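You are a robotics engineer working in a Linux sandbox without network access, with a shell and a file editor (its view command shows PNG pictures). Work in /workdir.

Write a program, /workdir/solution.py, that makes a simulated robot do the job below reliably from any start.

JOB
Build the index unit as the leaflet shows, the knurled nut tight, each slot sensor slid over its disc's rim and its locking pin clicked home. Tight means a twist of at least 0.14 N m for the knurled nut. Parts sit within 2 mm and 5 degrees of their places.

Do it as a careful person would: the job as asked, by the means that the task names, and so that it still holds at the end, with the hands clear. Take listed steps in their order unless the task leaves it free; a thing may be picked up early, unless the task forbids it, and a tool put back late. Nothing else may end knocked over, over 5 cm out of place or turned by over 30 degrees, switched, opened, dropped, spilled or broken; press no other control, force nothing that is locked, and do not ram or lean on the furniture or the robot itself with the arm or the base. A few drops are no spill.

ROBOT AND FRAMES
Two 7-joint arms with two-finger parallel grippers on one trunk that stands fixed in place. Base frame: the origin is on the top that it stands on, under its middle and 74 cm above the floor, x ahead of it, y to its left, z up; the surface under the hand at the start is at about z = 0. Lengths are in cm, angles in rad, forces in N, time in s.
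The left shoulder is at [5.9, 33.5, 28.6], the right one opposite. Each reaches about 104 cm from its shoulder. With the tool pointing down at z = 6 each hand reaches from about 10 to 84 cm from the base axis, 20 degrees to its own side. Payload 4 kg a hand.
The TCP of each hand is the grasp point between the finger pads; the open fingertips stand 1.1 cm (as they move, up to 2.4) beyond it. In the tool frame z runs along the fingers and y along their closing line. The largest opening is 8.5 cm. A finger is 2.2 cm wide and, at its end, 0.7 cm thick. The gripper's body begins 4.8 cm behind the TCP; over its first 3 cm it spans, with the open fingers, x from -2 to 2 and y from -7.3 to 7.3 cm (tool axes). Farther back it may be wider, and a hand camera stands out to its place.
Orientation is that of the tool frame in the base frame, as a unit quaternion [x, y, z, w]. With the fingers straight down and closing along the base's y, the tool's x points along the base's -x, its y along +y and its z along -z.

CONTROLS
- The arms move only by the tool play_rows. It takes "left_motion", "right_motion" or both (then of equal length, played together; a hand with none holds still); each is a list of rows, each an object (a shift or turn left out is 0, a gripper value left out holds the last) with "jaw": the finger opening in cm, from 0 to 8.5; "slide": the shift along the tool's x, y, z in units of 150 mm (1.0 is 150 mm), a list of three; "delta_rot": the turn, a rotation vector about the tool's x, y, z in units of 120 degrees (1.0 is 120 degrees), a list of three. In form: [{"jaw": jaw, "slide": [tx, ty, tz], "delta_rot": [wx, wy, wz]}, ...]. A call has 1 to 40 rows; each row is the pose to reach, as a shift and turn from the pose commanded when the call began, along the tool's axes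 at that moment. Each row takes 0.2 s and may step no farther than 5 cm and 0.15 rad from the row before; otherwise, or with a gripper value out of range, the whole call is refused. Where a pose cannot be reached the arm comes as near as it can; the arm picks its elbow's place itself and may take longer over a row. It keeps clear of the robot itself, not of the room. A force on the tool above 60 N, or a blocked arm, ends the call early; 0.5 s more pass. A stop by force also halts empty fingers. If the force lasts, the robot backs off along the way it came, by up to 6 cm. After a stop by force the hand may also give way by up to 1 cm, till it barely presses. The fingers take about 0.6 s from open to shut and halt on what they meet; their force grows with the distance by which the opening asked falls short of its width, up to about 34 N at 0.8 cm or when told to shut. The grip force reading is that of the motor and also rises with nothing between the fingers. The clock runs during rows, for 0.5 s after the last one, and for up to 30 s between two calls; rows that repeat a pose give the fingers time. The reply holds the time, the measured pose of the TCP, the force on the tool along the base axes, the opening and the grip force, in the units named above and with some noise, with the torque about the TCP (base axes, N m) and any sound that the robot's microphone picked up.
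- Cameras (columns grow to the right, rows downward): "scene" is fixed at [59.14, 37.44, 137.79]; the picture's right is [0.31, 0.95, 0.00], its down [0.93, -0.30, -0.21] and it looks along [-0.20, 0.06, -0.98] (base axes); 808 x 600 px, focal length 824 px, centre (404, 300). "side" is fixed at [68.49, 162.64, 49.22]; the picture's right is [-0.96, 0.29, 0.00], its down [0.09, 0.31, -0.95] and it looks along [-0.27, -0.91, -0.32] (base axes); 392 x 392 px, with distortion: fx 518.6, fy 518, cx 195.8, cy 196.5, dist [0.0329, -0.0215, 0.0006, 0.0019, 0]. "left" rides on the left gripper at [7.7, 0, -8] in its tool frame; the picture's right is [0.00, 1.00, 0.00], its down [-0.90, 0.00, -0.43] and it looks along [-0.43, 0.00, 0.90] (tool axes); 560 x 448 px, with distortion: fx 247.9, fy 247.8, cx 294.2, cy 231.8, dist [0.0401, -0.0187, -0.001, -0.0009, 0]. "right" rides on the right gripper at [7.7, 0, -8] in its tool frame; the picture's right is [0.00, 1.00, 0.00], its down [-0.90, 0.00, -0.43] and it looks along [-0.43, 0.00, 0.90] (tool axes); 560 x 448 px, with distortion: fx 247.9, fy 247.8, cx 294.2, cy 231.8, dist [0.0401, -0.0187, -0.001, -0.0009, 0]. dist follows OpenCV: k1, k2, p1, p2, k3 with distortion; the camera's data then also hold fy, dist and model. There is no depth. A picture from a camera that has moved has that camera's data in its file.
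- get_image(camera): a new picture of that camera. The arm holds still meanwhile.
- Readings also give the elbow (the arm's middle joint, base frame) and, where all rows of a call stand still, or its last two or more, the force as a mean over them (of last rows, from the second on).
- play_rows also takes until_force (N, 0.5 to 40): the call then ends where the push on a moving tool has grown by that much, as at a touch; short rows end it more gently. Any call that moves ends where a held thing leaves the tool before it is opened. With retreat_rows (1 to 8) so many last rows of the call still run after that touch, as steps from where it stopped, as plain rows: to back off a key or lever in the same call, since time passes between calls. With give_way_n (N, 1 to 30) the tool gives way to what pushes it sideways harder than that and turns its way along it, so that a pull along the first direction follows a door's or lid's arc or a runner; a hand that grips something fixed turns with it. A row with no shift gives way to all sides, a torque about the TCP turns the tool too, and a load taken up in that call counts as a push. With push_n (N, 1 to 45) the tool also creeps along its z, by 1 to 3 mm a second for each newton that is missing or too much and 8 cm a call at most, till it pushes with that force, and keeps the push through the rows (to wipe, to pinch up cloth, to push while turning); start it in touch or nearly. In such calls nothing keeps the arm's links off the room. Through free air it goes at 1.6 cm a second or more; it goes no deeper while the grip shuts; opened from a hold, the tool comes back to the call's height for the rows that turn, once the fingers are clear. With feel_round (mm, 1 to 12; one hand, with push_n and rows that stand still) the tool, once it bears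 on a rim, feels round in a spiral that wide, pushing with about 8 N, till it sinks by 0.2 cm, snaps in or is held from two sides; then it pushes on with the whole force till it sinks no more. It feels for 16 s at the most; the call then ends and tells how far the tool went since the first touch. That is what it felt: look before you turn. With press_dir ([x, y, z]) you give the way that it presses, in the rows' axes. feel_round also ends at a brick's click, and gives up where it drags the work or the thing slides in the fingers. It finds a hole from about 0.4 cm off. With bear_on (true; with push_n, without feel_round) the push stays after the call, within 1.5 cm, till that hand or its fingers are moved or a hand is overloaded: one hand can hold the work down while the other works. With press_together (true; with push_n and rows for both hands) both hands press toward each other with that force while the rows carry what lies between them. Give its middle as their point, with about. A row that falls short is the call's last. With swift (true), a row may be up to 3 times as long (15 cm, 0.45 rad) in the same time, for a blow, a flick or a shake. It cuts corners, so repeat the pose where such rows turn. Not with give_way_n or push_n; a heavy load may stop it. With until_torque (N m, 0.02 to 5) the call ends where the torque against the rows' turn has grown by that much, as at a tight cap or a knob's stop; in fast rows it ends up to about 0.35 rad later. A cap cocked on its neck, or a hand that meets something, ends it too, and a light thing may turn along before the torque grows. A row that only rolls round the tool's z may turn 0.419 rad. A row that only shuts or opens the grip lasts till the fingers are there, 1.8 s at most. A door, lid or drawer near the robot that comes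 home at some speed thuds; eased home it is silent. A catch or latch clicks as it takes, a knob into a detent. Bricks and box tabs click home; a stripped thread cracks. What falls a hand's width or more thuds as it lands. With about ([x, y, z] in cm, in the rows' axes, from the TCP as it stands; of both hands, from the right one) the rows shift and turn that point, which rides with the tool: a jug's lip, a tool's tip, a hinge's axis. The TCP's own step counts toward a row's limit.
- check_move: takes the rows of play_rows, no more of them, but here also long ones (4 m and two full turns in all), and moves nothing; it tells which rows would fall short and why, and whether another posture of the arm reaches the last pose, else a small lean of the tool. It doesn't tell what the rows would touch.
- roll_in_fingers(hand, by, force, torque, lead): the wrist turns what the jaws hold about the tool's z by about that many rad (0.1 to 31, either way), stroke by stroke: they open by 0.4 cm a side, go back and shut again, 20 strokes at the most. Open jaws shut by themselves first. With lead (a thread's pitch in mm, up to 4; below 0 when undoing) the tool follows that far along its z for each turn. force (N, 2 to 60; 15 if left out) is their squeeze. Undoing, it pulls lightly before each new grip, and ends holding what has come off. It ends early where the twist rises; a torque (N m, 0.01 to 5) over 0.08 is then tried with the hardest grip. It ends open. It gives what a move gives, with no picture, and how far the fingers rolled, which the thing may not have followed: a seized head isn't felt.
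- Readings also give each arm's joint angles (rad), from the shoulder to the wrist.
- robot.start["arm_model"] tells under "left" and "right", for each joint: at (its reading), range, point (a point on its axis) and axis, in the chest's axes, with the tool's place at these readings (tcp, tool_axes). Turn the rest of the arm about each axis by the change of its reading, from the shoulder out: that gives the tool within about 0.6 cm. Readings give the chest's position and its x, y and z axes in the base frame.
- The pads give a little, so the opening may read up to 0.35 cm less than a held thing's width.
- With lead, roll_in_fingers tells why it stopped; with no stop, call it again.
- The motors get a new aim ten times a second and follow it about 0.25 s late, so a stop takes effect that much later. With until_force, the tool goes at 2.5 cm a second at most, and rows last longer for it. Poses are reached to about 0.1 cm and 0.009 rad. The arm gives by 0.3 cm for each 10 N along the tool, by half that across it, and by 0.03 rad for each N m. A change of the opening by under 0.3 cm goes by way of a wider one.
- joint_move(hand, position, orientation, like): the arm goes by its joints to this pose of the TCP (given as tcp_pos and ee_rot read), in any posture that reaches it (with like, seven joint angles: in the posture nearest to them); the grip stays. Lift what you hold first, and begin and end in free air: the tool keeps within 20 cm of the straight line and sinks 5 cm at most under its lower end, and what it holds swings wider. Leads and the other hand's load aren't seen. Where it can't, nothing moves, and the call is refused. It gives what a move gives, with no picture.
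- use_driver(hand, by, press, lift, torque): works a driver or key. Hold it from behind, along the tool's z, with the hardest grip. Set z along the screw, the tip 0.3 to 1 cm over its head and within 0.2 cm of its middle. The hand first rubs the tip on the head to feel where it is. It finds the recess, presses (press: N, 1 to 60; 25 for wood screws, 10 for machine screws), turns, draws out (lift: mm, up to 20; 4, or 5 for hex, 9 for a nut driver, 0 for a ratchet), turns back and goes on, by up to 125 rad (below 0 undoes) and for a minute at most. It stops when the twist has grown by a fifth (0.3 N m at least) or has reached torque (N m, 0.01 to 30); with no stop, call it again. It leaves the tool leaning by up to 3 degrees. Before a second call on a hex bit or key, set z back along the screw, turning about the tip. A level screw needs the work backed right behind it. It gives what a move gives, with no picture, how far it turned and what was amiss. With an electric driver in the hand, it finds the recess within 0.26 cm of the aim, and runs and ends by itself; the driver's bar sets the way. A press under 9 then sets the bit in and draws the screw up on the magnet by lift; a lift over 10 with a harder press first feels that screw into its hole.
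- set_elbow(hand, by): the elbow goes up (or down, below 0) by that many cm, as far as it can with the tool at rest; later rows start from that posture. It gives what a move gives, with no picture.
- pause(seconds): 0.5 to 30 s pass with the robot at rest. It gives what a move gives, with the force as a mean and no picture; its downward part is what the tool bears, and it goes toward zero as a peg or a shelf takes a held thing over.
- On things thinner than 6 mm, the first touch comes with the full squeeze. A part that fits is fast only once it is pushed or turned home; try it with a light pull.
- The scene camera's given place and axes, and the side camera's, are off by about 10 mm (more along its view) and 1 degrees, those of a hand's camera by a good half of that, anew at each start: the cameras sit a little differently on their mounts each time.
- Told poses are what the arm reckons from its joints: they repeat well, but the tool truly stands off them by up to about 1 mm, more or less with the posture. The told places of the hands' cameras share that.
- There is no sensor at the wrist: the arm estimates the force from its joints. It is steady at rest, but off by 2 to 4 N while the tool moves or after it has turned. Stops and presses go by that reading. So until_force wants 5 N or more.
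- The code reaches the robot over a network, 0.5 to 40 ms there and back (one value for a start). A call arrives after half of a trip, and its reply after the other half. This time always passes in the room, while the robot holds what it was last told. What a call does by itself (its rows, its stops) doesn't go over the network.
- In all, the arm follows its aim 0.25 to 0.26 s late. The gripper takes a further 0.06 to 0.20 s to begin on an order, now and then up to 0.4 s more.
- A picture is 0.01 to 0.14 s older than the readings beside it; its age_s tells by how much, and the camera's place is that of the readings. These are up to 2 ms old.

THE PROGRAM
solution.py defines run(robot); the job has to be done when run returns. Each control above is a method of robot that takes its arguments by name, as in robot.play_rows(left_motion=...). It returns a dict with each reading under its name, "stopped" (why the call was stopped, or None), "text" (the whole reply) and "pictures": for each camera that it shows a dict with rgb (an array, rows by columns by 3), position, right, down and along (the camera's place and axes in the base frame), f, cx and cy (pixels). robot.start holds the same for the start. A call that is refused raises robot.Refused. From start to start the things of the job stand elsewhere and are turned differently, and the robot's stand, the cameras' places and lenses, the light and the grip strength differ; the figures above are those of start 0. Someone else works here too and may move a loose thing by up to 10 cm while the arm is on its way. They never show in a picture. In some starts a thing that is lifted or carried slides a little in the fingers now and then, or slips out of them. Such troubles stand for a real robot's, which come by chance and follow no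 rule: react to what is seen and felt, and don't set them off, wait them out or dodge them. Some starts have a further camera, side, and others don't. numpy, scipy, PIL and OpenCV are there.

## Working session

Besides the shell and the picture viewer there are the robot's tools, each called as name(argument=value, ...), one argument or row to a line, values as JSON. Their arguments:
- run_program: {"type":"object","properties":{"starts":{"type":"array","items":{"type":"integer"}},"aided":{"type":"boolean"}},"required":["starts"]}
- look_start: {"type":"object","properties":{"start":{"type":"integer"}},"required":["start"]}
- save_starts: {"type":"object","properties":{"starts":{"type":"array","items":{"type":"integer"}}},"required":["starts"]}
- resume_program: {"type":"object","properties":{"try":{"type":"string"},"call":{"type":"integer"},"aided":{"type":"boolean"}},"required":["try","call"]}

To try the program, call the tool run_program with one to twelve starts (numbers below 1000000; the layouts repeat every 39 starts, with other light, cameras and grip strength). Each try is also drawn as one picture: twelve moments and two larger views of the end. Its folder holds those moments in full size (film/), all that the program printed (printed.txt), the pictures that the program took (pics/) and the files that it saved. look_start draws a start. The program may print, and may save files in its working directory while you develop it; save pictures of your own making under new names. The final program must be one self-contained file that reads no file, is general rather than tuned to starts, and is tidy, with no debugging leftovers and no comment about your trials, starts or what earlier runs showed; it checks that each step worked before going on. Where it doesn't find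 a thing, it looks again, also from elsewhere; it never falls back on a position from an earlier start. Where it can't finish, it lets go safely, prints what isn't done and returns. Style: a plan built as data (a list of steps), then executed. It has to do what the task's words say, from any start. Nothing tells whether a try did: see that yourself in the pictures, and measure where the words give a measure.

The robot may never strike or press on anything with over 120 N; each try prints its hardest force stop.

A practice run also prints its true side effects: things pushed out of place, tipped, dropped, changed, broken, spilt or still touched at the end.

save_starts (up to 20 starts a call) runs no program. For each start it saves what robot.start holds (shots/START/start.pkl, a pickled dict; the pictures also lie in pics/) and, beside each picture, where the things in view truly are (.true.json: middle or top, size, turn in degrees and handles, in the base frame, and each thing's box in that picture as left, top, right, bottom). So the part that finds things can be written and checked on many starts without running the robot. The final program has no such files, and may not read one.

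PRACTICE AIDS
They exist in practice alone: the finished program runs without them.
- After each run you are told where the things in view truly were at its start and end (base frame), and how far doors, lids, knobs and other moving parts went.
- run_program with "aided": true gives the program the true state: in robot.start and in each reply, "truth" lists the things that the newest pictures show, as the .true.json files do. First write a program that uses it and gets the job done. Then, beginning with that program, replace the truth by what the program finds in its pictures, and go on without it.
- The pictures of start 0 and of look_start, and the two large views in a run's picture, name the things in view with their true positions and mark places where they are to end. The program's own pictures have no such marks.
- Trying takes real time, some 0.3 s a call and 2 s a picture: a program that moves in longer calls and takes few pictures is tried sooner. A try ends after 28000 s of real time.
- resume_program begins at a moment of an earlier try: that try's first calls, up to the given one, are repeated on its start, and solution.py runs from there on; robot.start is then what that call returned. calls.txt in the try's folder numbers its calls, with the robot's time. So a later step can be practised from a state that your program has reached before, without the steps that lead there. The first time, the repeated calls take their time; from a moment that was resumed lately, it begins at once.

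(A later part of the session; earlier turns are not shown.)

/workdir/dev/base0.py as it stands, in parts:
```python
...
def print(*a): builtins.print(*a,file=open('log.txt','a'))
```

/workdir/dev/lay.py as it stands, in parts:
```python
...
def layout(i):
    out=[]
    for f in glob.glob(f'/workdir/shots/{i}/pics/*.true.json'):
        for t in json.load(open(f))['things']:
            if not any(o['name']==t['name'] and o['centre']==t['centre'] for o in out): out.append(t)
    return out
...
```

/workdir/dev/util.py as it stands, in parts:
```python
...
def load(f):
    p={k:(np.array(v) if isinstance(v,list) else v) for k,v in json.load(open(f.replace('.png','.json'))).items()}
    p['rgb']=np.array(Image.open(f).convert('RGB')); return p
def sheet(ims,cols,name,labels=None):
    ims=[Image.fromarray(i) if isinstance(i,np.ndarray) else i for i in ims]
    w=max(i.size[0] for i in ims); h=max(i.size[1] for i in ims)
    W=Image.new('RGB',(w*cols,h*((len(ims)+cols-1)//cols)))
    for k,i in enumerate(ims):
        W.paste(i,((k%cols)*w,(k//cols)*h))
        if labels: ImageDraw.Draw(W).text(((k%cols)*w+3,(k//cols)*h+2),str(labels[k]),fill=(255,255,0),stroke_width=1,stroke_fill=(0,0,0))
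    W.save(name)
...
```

View /workdir/pics/a.png

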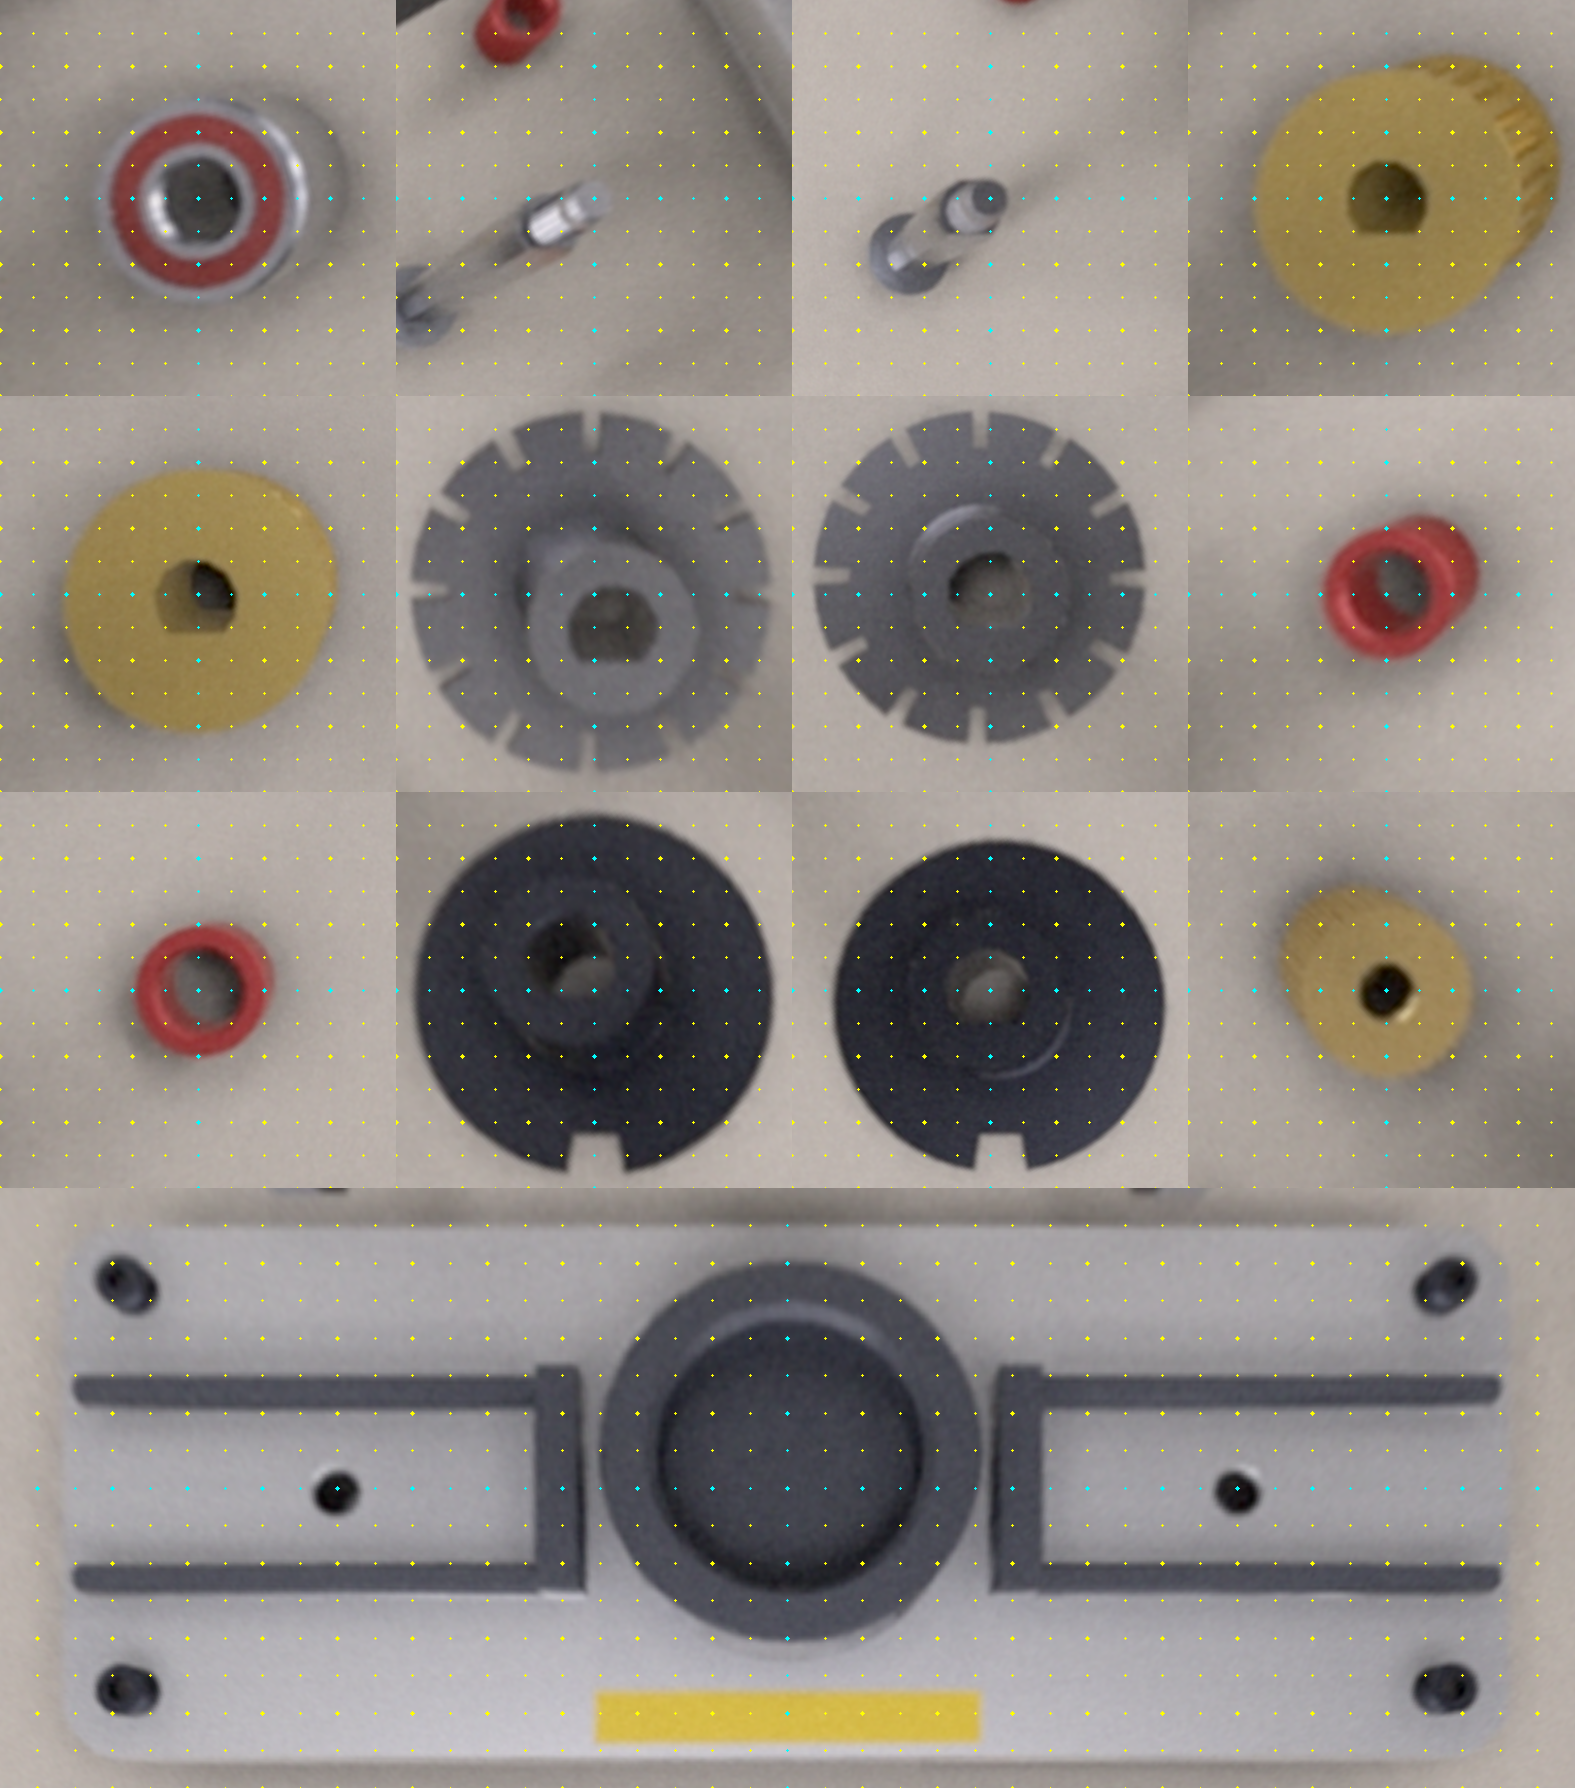

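```bash
cd /workdir && ls && ls dev src runs && cat src/10_geometry.py src/40_chain.py
```

```text
dev
pics
runs
shots
solution.py
src
start0
tab.py
tab2.py
dev:
ba0.py
ba1.py
base0.py
base1.py
cal0.npy
lay.py
log.sh
survey0.py
util.py

runs:
003_start4
004_start0
005_start0
006_start0
007_start0
008_start0
009_start0
010_start0
011_start0
012_start0
013_start0
014_start0
015_start0
016_start0
017_start0
018_start0
019_start0
020_start0
021_start0
022_start0
023_start0
024_start0
025_start0
025_start12
025_start17
025_start23
025_start26
025_start29
025_start30
025_start31
025_start34
025_start35
025_start37
025_start7

src:
10_geometry.py
40_chain.py
import cv2
import numpy as np
from scipy.optimize import least_squares
from scipy.spatial.transform import Rotation


# ---------------------------------------------------------------- geometry

def pose(x=0.0, y=0.0, z=0.0, yaw=0.0, pitch=0.0, roll=0.0):
    """A 4 x 4 pose: turned about z, then about its own y and x."""
    matrix = np.eye(4)
    matrix[:3, :3] = Rotation.from_euler('ZYX', [yaw, pitch, roll], degrees=True).as_matrix()
    matrix[:3, 3] = x, y, z
    return matrix


def shift(vector):
    matrix = np.eye(4)
    matrix[:len(vector), 3] = vector
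    return matrix


def raised(frame, height):
    return shift([0, 0, height]) @ frame


def twist(vector):
    """The pose for a shift and a rotation vector (rad), six numbers in all."""
    matrix = shift(vector[:3])
    matrix[:3, :3] = cv2.Rodrigues(np.array(vector[3:], float))[0]
    return matrix


def untwist(frame):
    return np.r_[frame[:3, 3], Rotation.from_matrix(frame[:3, :3]).as_rotvec()]


def inverse(frame):
    return np.linalg.inv(frame)


def apply(frame, points):
    return np.asarray(points) @ frame[:3, :3].T + frame[:3, 3]


def heading(vector):
    return np.degrees(np.arctan2(vector[1], vector[0]))


def lean(frame):
    return np.degrees(np.arccos(np.clip(frame[2, 2], -1, 1)))


def wrap(angle, period=360):
    return (angle + period / 2) % period - period / 2


def tool_pose(point, yaw, tilt=0.0):
    """Fingers down and the camera looking toward yaw; tilt swings the fingers that way too."""
    return pose(*point, yaw, 180 - tilt)


def grid(*axes):
    return np.stack(np.meshgrid(*axes, indexing='ij'), -1).reshape(-1, len(axes))


# -------------------------------------------------------------- kinematics

class Chain:
    """Forward and inverse kinematics of one arm, from the model that the robot tells."""

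    LIMIT_MARGINS = np.array([0.1, 0.1, 0.1, 0.04, 0.1, 0.05, 0.3])

    def __init__(self, start, side):
        model = start['arm_model'][side]
        chest = shift(start['chest position'])
        chest[:3, :3] = np.transpose(start['chest axes'])
        tool = shift(model['tcp'])
        tool[:3, :3] = Rotation.from_matrix(np.transpose(model['tool_axes'])).as_matrix()
        self.tool = chest @ tool
        self.at = np.array(model['at'])
        self.axes = np.array(model['axis']) @ chest[:3, :3].T
        self.points = apply(chest, model['point'])
        self.low = np.array(model['range'])[:, 0] + self.LIMIT_MARGINS
        self.high = np.array(model['range'])[:, 1] - self.LIMIT_MARGINS
        self.shoulder = np.r_[self.points[0, :2], self.points[1, 2]]
        ends = [self.shoulder, self.points[3], self.points[5], self.tool[:3, 3]]
        self.upper, self.fore, self.hand = np.linalg.norm(np.diff(ends, axis=0), axis=1)

    def forward(self, joints):
        """The tool's pose and its Jacobian."""
        moved, axes, points = np.eye(4), [], []
        for axis, point, angle in zip(self.axes, self.points, joints - self.at):
            axes.append(moved[:3, :3] @ axis)
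            points.append(apply(moved, point))
            moved = moved @ twist(np.r_[point, axis * angle]) @ shift(-point)
        tool = moved @ self.tool
        return tool, np.hstack([np.cross(axes, tool[:3, 3] - points), axes]).T

    def wrist(self, tool):
        return tool[:3, 3] - self.hand * tool[:3, 2] - self.shoulder

    def elbow_bend(self, tool):
        span = np.sum(self.wrist(tool) ** 2) - self.upper ** 2 - self.fore ** 2
        return np.arccos(np.clip(span / (2 * self.upper * self.fore), -1, 1))

    def spans(self, tool):
        return 0.3 < self.elbow_bend(tool) < self.high[3]

    def solve(self, goal):
        """Joint angles for a tool pose, elbow up and wrist unflipped; None if there are none."""
        if not self.spans(goal):
            return None
        wrist, bend = self.wrist(goal), self.elbow_bend(goal)
        reach = np.hypot(*wrist[:2])
        upper = np.arctan2(reach, wrist[2]) - np.arctan2(
            self.fore * np.sin(bend), self.upper + self.fore * np.cos(bend))
        fingers = np.pi - np.arctan2(goal[:2, 2] @ wrist[:2] / reach, -goal[2, 2])
        swing = np.radians(heading(wrist)) * self.axes[0, 2]
        joints = np.array([swing, upper, 0, bend, 0, fingers - upper - bend, 0])
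        joints[6] = np.radians(heading((inverse(self.forward(joints)[0]) @ goal)[:, 0]))
        scale = np.array([1, 1, 1, 30, 30, 30])
        for _ in range(25):
            joints = np.clip(joints, self.low, self.high)
            tool, jacobian = self.forward(joints)
            error = np.r_[goal[:3, 3] - tool[:3, 3], untwist(goal @ inverse(tool))[3:]] * scale
            if np.linalg.norm(error) < 0.05:
                return joints
            free = jacobian * scale[:, None] * ((joints > self.low) & (joints < self.high))
            step = free.T @ np.linalg.solve(free @ free.T + 4 * np.eye(6), error)
            joints = joints + step / max(1, np.abs(step).max() / 0.3)
        return None
```

```bash
cd /workdir && cat dev/survey0.py dev/util.py dev/lay.py dev/base0.py dev/base1.py dev/log.sh
```

```text
import pickle
def run(robot):
    L=Chain(robot.start,'left'); Rr=Chain(robot.start,'right'); out=[]
    def jm(side,T,q):
        r=robot.joint_move(hand=side,position=list(T[:3,3]),orientation=list(Rotation.from_matrix(T[:3,:3]).as_quat()),like=list(q))
        print(r['time_s'],np.round(np.array(r[side+'_joint angles'])-q,2),r['stopped']); return r
    up=lambda h:[{'slide':[0,0,-h*i/4/15]} for i in range(1,5)]
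    robot.play_rows(left_motion=up(33-robot.start['left_tcp_pos'][2]),right_motion=up(40-robot.start['right_tcp_pos'][2]))
    q=np.array([Rr.at[0],-.3,0,1.7,0,1.74,Rr.at[6]]); jm('right',Rr.forward(q)[0],q)
    for az,r in [(55,48),(25,48),(-5,48),(-35,40),(-70,30),(-105,27),(-30,24),(15,24),(55,24)]:
        T=tool_pose(apply(pose(*L.shoulder[:2],33,az),[r,0,0]),az-90); q=L.solve(T)
        res=jm('left',T,q); g=robot.get_image(camera='left'); p=g['pictures']['left']; p['cmd']=T; p['w']=8.5; p['truth']=g.get('truth'); out.append(p)
    pickle.dump(out,open('views.pkl','wb'))
import numpy as np, cv2, pickle, json, glob
from PIL import Image, ImageDraw
def proj(p,X):
    X=np.atleast_2d(np.array(X,float))-p['position']
    z=X@p['along']; x=X@p['right']/z; y=X@p['down']/z
    k1,k2,p1,p2,k3=p.get('dist',[0]*5); r2=x*x+y*y; g=1+k1*r2+k2*r2*r2+k3*r2**3
    xd=x*g+2*p1*x*y+p2*(r2+2*x*x); yd=y*g+p1*(r2+2*y*y)+2*p2*x*y
    return np.stack([p['f']*xd+p['cx'],p.get('fy',p['f'])*yd+p['cy']],1)
def load(f):
    p={k:(np.array(v) if isinstance(v,list) else v) for k,v in json.load(open(f.replace('.png','.json'))).items()}
    p['rgb']=np.array(Image.open(f).convert('RGB')); return p
def sheet(ims,cols,name,labels=None):
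    ims=[Image.fromarray(i) if isinstance(i,np.ndarray) else i for i in ims]
    w=max(i.size[0] for i in ims); h=max(i.size[1] for i in ims)
    W=Image.new('RGB',(w*cols,h*((len(ims)+cols-1)//cols)))
    for k,i in enumerate(ims):
        W.paste(i,((k%cols)*w,(k//cols)*h))
        if labels: ImageDraw.Draw(W).text(((k%cols)*w+3,(k//cols)*h+2),str(labels[k]),fill=(255,255,0),stroke_width=1,stroke_fill=(0,0,0))
    W.save(name)
def crop(rgb,u,v,h,size,gamma=1):
    im=Image.fromarray((255*(rgb/255.)**gamma).astype(np.uint8))
    u=int(round(u));v=int(round(v))
    return im.crop((u-h,v-h,u+h,v+h)).resize((size,size),Image.BICUBIC)
import json,glob,numpy as np
def layout(i):
    out=[]
    for f in glob.glob(f'/workdir/shots/{i}/pics/*.true.json'):
        for t in json.load(open(f))['things']:
            if not any(o['name']==t['name'] and o['centre']==t['centre'] for o in out): out.append(t)
    return out
if __name__=='__main__':
  from PIL import Image,ImageDraw
  im=Image.new('RGB',(1200,1200),'white'); d=ImageDraw.Draw(im)
  P=lambda x,y:((x+10)*13,1200-(y+10)*13)
  col={'pin':'green','short':'blue','tall':'orange','index shaft':'black','board':'grey','leaflet':'pink'}
  for r in (4.6,15,23): d.ellipse([*P(6-r,33+r),*P(6+r,33-r)],outline='red')
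  d.ellipse([*P(6-73,-33+73),*P(6+73,-33-73)],outline='blue')
  for i in range(39):
    L=layout(i); s=[]
    for t in L:
        c=t['centre']; r=np.hypot(c[0]-6,c[1]-33)
        k=[v for n,v in col.items() if n in t['name']]+['red']
        u,v=P(*c[:2]); d.ellipse([u-4,v-4,u+4,v+4],fill=k[0]); d.text((u+4,v),str(i),fill=k[0])
        if r<24 and 'board' not in t['name']: s.append(f"{t['name'].replace('slot sensor','').replace('locking ','')}({c[0]},{c[1]}) r{r:.0f}/{np.hypot(c[0]-6,c[1]+33):.0f}")
    parts=[t for t in L if 'board' not in t['name'] and 'leaf' not in t['name']]
    gap=min((np.hypot(*(np.array(a['centre'])-b['centre'])[:2]),a['name'][:9],b['name'][:9]) for a in parts for b in parts if a is not b)
    print(i,len(L),round(gap[0],1),gap[1:],s)
  im.save('pics/a.png')
import numpy as np, pickle, json
from scipy.spatial.transform import Rotation as Rot
np.set_printoptions(suppress=True,precision=3,linewidth=200)
R0=np.diag([-1.,1,-1])
CAM=np.array([7.7,0,-8.])
ALONG=np.array([-0.43,0,0.9028])
def ori(yaw,pitch=0):
    return Rot.from_euler('z',yaw,degrees=True).as_matrix()@Rot.from_euler('y',-pitch,degrees=True).as_matrix()@R0
def hv(yaw): return np.array([np.cos(np.radians(yaw)),np.sin(np.radians(yaw)),0])
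Z=np.array([0,0,1.])
class Arm:
    def __init__(s,robot,side='left'):
        s.r=robot; s.side=side; s.last=robot.start
        if side+'_tcp_pos' not in s.last: s.last=robot.pause(seconds=.5)
        s.sync(); s.quiet=False
    def meas(s):
        return np.array(s.last[s.side+'_tcp_pos'],float),Rot.from_quat(s.last[s.side+'_ee_rot']).as_matrix()
    def sync(s):
        s.p,s.R=s.meas(); s.n=1
    def fsync(s):
        s.sync(); F=np.array(s.last[s.side+'_contact_force'])
        if np.linalg.norm(F)>4: s.p=s.p-F*[.015,.015,.032]
    def rows(s,p,R,jaw=None,step=3.,astep=.14,n=None):
        d=s.R.T@(np.array(p)-s.p); w=Rot.from_matrix(s.R.T@R).as_rotvec()
        n=n or int(max(1,np.ceil(np.linalg.norm(d)/step),np.ceil(np.linalg.norm(w)/astep)))
        out=[]
        for i in range(1,n+1):
            r={'slide':list(d*i/n/15),'delta_rot':list(w*i/n/np.radians(120))}
            if jaw is not None: r['jaw']=jaw
            out.append(r)
        return out
    def play(s,rows,**k):
        s.last=s.r.play_rows(**{s.side+'_motion':rows},**k); return s.last
    def show(s,tag):
        r=s.last; m,M=s.meas()
        extra={k:(v[:90] if isinstance(v,str) else v) for k,v in r.items() if not (k.startswith(('left_','right_','chest','left joints','right joints','stopped in')) or k in('text','truth','pictures','time_s')) and v is not None}
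        if not s.quiet or extra: print(tag,r['time_s'],m,'err',m-s.p,np.round(np.degrees(Rot.from_matrix(M@s.R.T).as_rotvec()),2),'F',r[s.side+'_contact_force'],r[s.side+'_torque'],'w',r[s.side+'_gripper_width'],r[s.side+'_gripper_force'],extra or '')
    def go(s,p=None,R=None,jaw=None,step=3.,n=None,hold=0,**k):
        R=s.R if R is None else R; p=s.p if p is None else np.array(p,float)
        rows=s.rows(p,R,jaw,step,n=n)
        r=s.play(rows+rows[-1:]*hold,**k); s.p,s.R=p,R
        s.show('go')
        if r['stopped'] or 'push_n' in k: s.fsync()
        elif np.linalg.norm(r[s.side+'_contact_force'])<4.5:
            m,M=s.meas(); s.n+=1; g=1/s.n
            if np.linalg.norm(m-s.p)>.2: g=1; s.n=1
            s.p=s.p+g*(m-s.p); s.R=Rot.from_rotvec(g*Rot.from_matrix(M@s.R.T).as_rotvec()).as_matrix()@s.R
        return r
    def view(s,target,dist,yaw,pitch):
        R=ori(yaw,pitch); c=np.array(target)-dist*R@ALONG
        return c-R@CAM,R
    def pic(s,cam=None):
        cam=cam or s.side
        r=s.r.get_image(camera=cam); p=r['pictures'][cam]; p['tcp'],p['R']=s.meas(); p['q']=s.last[s.side+'_joint angles']; p['truth']=r.get('truth'); p['w']=s.last[s.side+'_gripper_width']; return p
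    def true(s,name):
        for t in s.last['truth']:
            if name in t['name']: print('   TRUE',t['name'],t['centre'],t['yaw'],t['tilt'],t['foot_top_z'])
def tip(w): return 1.07-4.4+np.sqrt(5.75**2-(w/2-.55)**2)
PC=np.array([46.68,43.88,0]); PY=-135.15
def thing(a,name,k=0): return ([t for t in a.last['truth'] if name in t['name']]+[dict(centre=None,yaw=np.nan,tilt=None,foot_top_z=None)]*2)[k]
def wrap(x,c=0): return (x-c+180)%360-180+c
def pick(a,name,yaw,w,tipz,safe=13,jaw=0,k=0,off=0):
    a.quiet=True
    a.go([*a.p[:2],max(a.p[2],safe)])
    for z in (safe,safe-1):
        xy=np.array(thing(a,name,k)['centre'])+off
        a.go([*xy[:2],z],ori(yaw),jaw=w+1.6)
    a.go([*xy[:2],tipz+tip(w)],ori(yaw),step=2)
    a.quiet=False
    a.go(jaw=jaw); a.quiet=True
    a.go([*xy[:2],tipz+tip(w)+13]); a.quiet=False
    return tipz+tip(w)
import builtins
def print(*a): builtins.print(*a,file=open('log.txt','a'))
def st(a):
    n=thing(a,'nut'); s=thing(a,'index shaft'); r=a.last; M=a.meas()[1]
    print('  yaw',round(np.degrees(np.arctan2(-M[1,0],-M[0,0])),1),'F',r['left_contact_force'],'Tz',r['left_torque'][2],r['right_torque'][2],'nut',n['foot_top_z'],n['yaw'],'shaft',s['yaw'],s['tilt'],'rel',wrap(n['yaw']-s['yaw']),[thing(a,k)['yaw'] for k in ('pulley','slotted','home')])
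def jm(a,p,R,like):
    a.last=a.r.joint_move(hand=a.side,position=list(p),orientation=list(Rot.from_matrix(R).as_quat()),like=like); a.p,a.R=np.array(p),R; a.n=50; a.quiet=False; a.show('jm'); print(a.last[a.side+'_joint angles'])
#!/bin/bash
cat $(ls -d /workdir/runs/* | tail -1)/log.txt
```

```bash
cd /workdir && python3 -c "
import sys; sys.path.insert(0,'dev')
from lay import layout
for t in layout(31): print(t)
for t in layout(35):
  if 'pin' in t['name']: print(t)
"
python3 -c "
import sys,pickle; sys.path.insert(0,'/workdir/dev')
from util import *
v=pickle.load(open('/workdir/runs/025_start31/views.pkl','rb'))
sheet([p['rgb'] for p in v],3,'/workdir/pics/a.png',labels=range(9))
"
```

```text
{'name': 'ball bearing', 'centre': [50.2, 58.6, 0.8], 'size': [3.2, 3.2, 1.6], 'yaw': -143.0, 'tilt': 0, 'foot_top_z': [0.0, 1.6], 'box': [149, 246, 163, 258]}
{'name': 'index shaft', 'centre': [18.4, 40.4, 4.1], 'size': [2.2, 2.2, 8.2], 'yaw': -41.0, 'tilt': 0, 'foot_top_z': [0.0, 8.2], 'box': [274, 199, 282, 228]}
{'name': 'timing pulley', 'centre': [65.1, 51.2, 0.9], 'size': [4.0, 4.0, 1.8], 'yaw': 147.0, 'tilt': 0, 'foot_top_z': [0.0, 1.8], 'box': [92, 233, 108, 246]}
{'name': 'slotted disc', 'centre': [48.1, 67.8, 0.6], 'size': [5.5, 5.5, 1.1], 'yaw': 4.0, 'tilt': 0, 'foot_top_z': [0.0, 1.1], 'box': [150, 265, 175, 278]}
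{'name': 'spacer ring', 'centre': [55.1, 63.5, 0.5], 'size': [2.0, 2.0, 1.0], 'yaw': -142.0, 'tilt': 0, 'foot_top_z': [0.0, 1.0], 'box': [129, 258, 138, 266]}
{'name': 'home disc', 'centre': [58.7, 71.0, 0.6], 'size': [5.5, 5.5, 1.1], 'yaw': 22.0, 'tilt': 0, 'foot_top_z': [0.0, 1.1], 'box': [100, 272, 125, 285]}
{'name': 'short slot sensor', 'centre': [35.5, 43.8, 2.8], 'size': [5.2, 2.0, 5.7], 'yaw': 111.0, 'tilt': 0, 'foot_top_z': [0.0, 5.7], 'box': [209, 209, 222, 236]}
{'name': 'tall slot sensor', 'centre': [39.7, 63.1, 3.9], 'size': [5.2, 2.0, 7.8], 'yaw': -147.0, 'tilt': 0, 'foot_top_z': [0.0, 7.8], 'box': [189, 231, 211, 266]}
{'name': 'knurled nut', 'centre': [37.0, 57.2, 0.7], 'size': [2.6, 2.6, 1.4], 'yaw': -55.0, 'tilt': 0, 'foot_top_z': [0.0, 1.4], 'box': [205, 245, 217, 254]}
{'name': 'locking pin', 'centre': [33.6, 18.9, 1.8], 'size': [1.5, 1.5, 3.6], 'yaw': -35.0, 'tilt': 0, 'foot_top_z': [0.0, 3.6], 'box': [217, 191, 222, 202]}
{'name': 'locking pin', 'centre': [60.9, 46.6, 0.7], 'size': [1.5, 1.5, 3.6], 'yaw': 43.0, 'tilt': 88, 'foot_top_z': [-0.5, 1.8], 'box': [113, 229, 124, 237]}
{'name': 'index unit leaflet', 'centre': [61.2, 26.9, 13.3], 'size': [42.0, 19.3, 26.5], 'yaw': -136.0, 'tilt': 0, 'foot_top_z': [0.0, 26.5], 'box': [46, 113, 201, 238]}
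{'name': 'shaft board', 'centre': [39.2, 29.4, 1.1], 'size': [13.0, 5.6, 2.2], 'yaw': -135.0, 'tilt': 0, 'foot_top_z': [0.0, 2.2], 'box': [180, 200, 222, 221]}
{'name': 'locking pin', 'centre': [16.5, 25.4, 1.8], 'size': [1.5, 1.5, 3.6], 'yaw': 86.0, 'tilt': 0, 'foot_top_z': [0.0, 3.6], 'box': [214, 192, 220, 205]}
{'name': 'locking pin', 'centre': [30.5, 4.6, 0.7], 'size': [1.5, 1.5, 3.6], 'yaw': -137.0, 'tilt': 88, 'foot_top_z': [-0.3, 1.7], 'box': [148, 178, 159, 184]}
```

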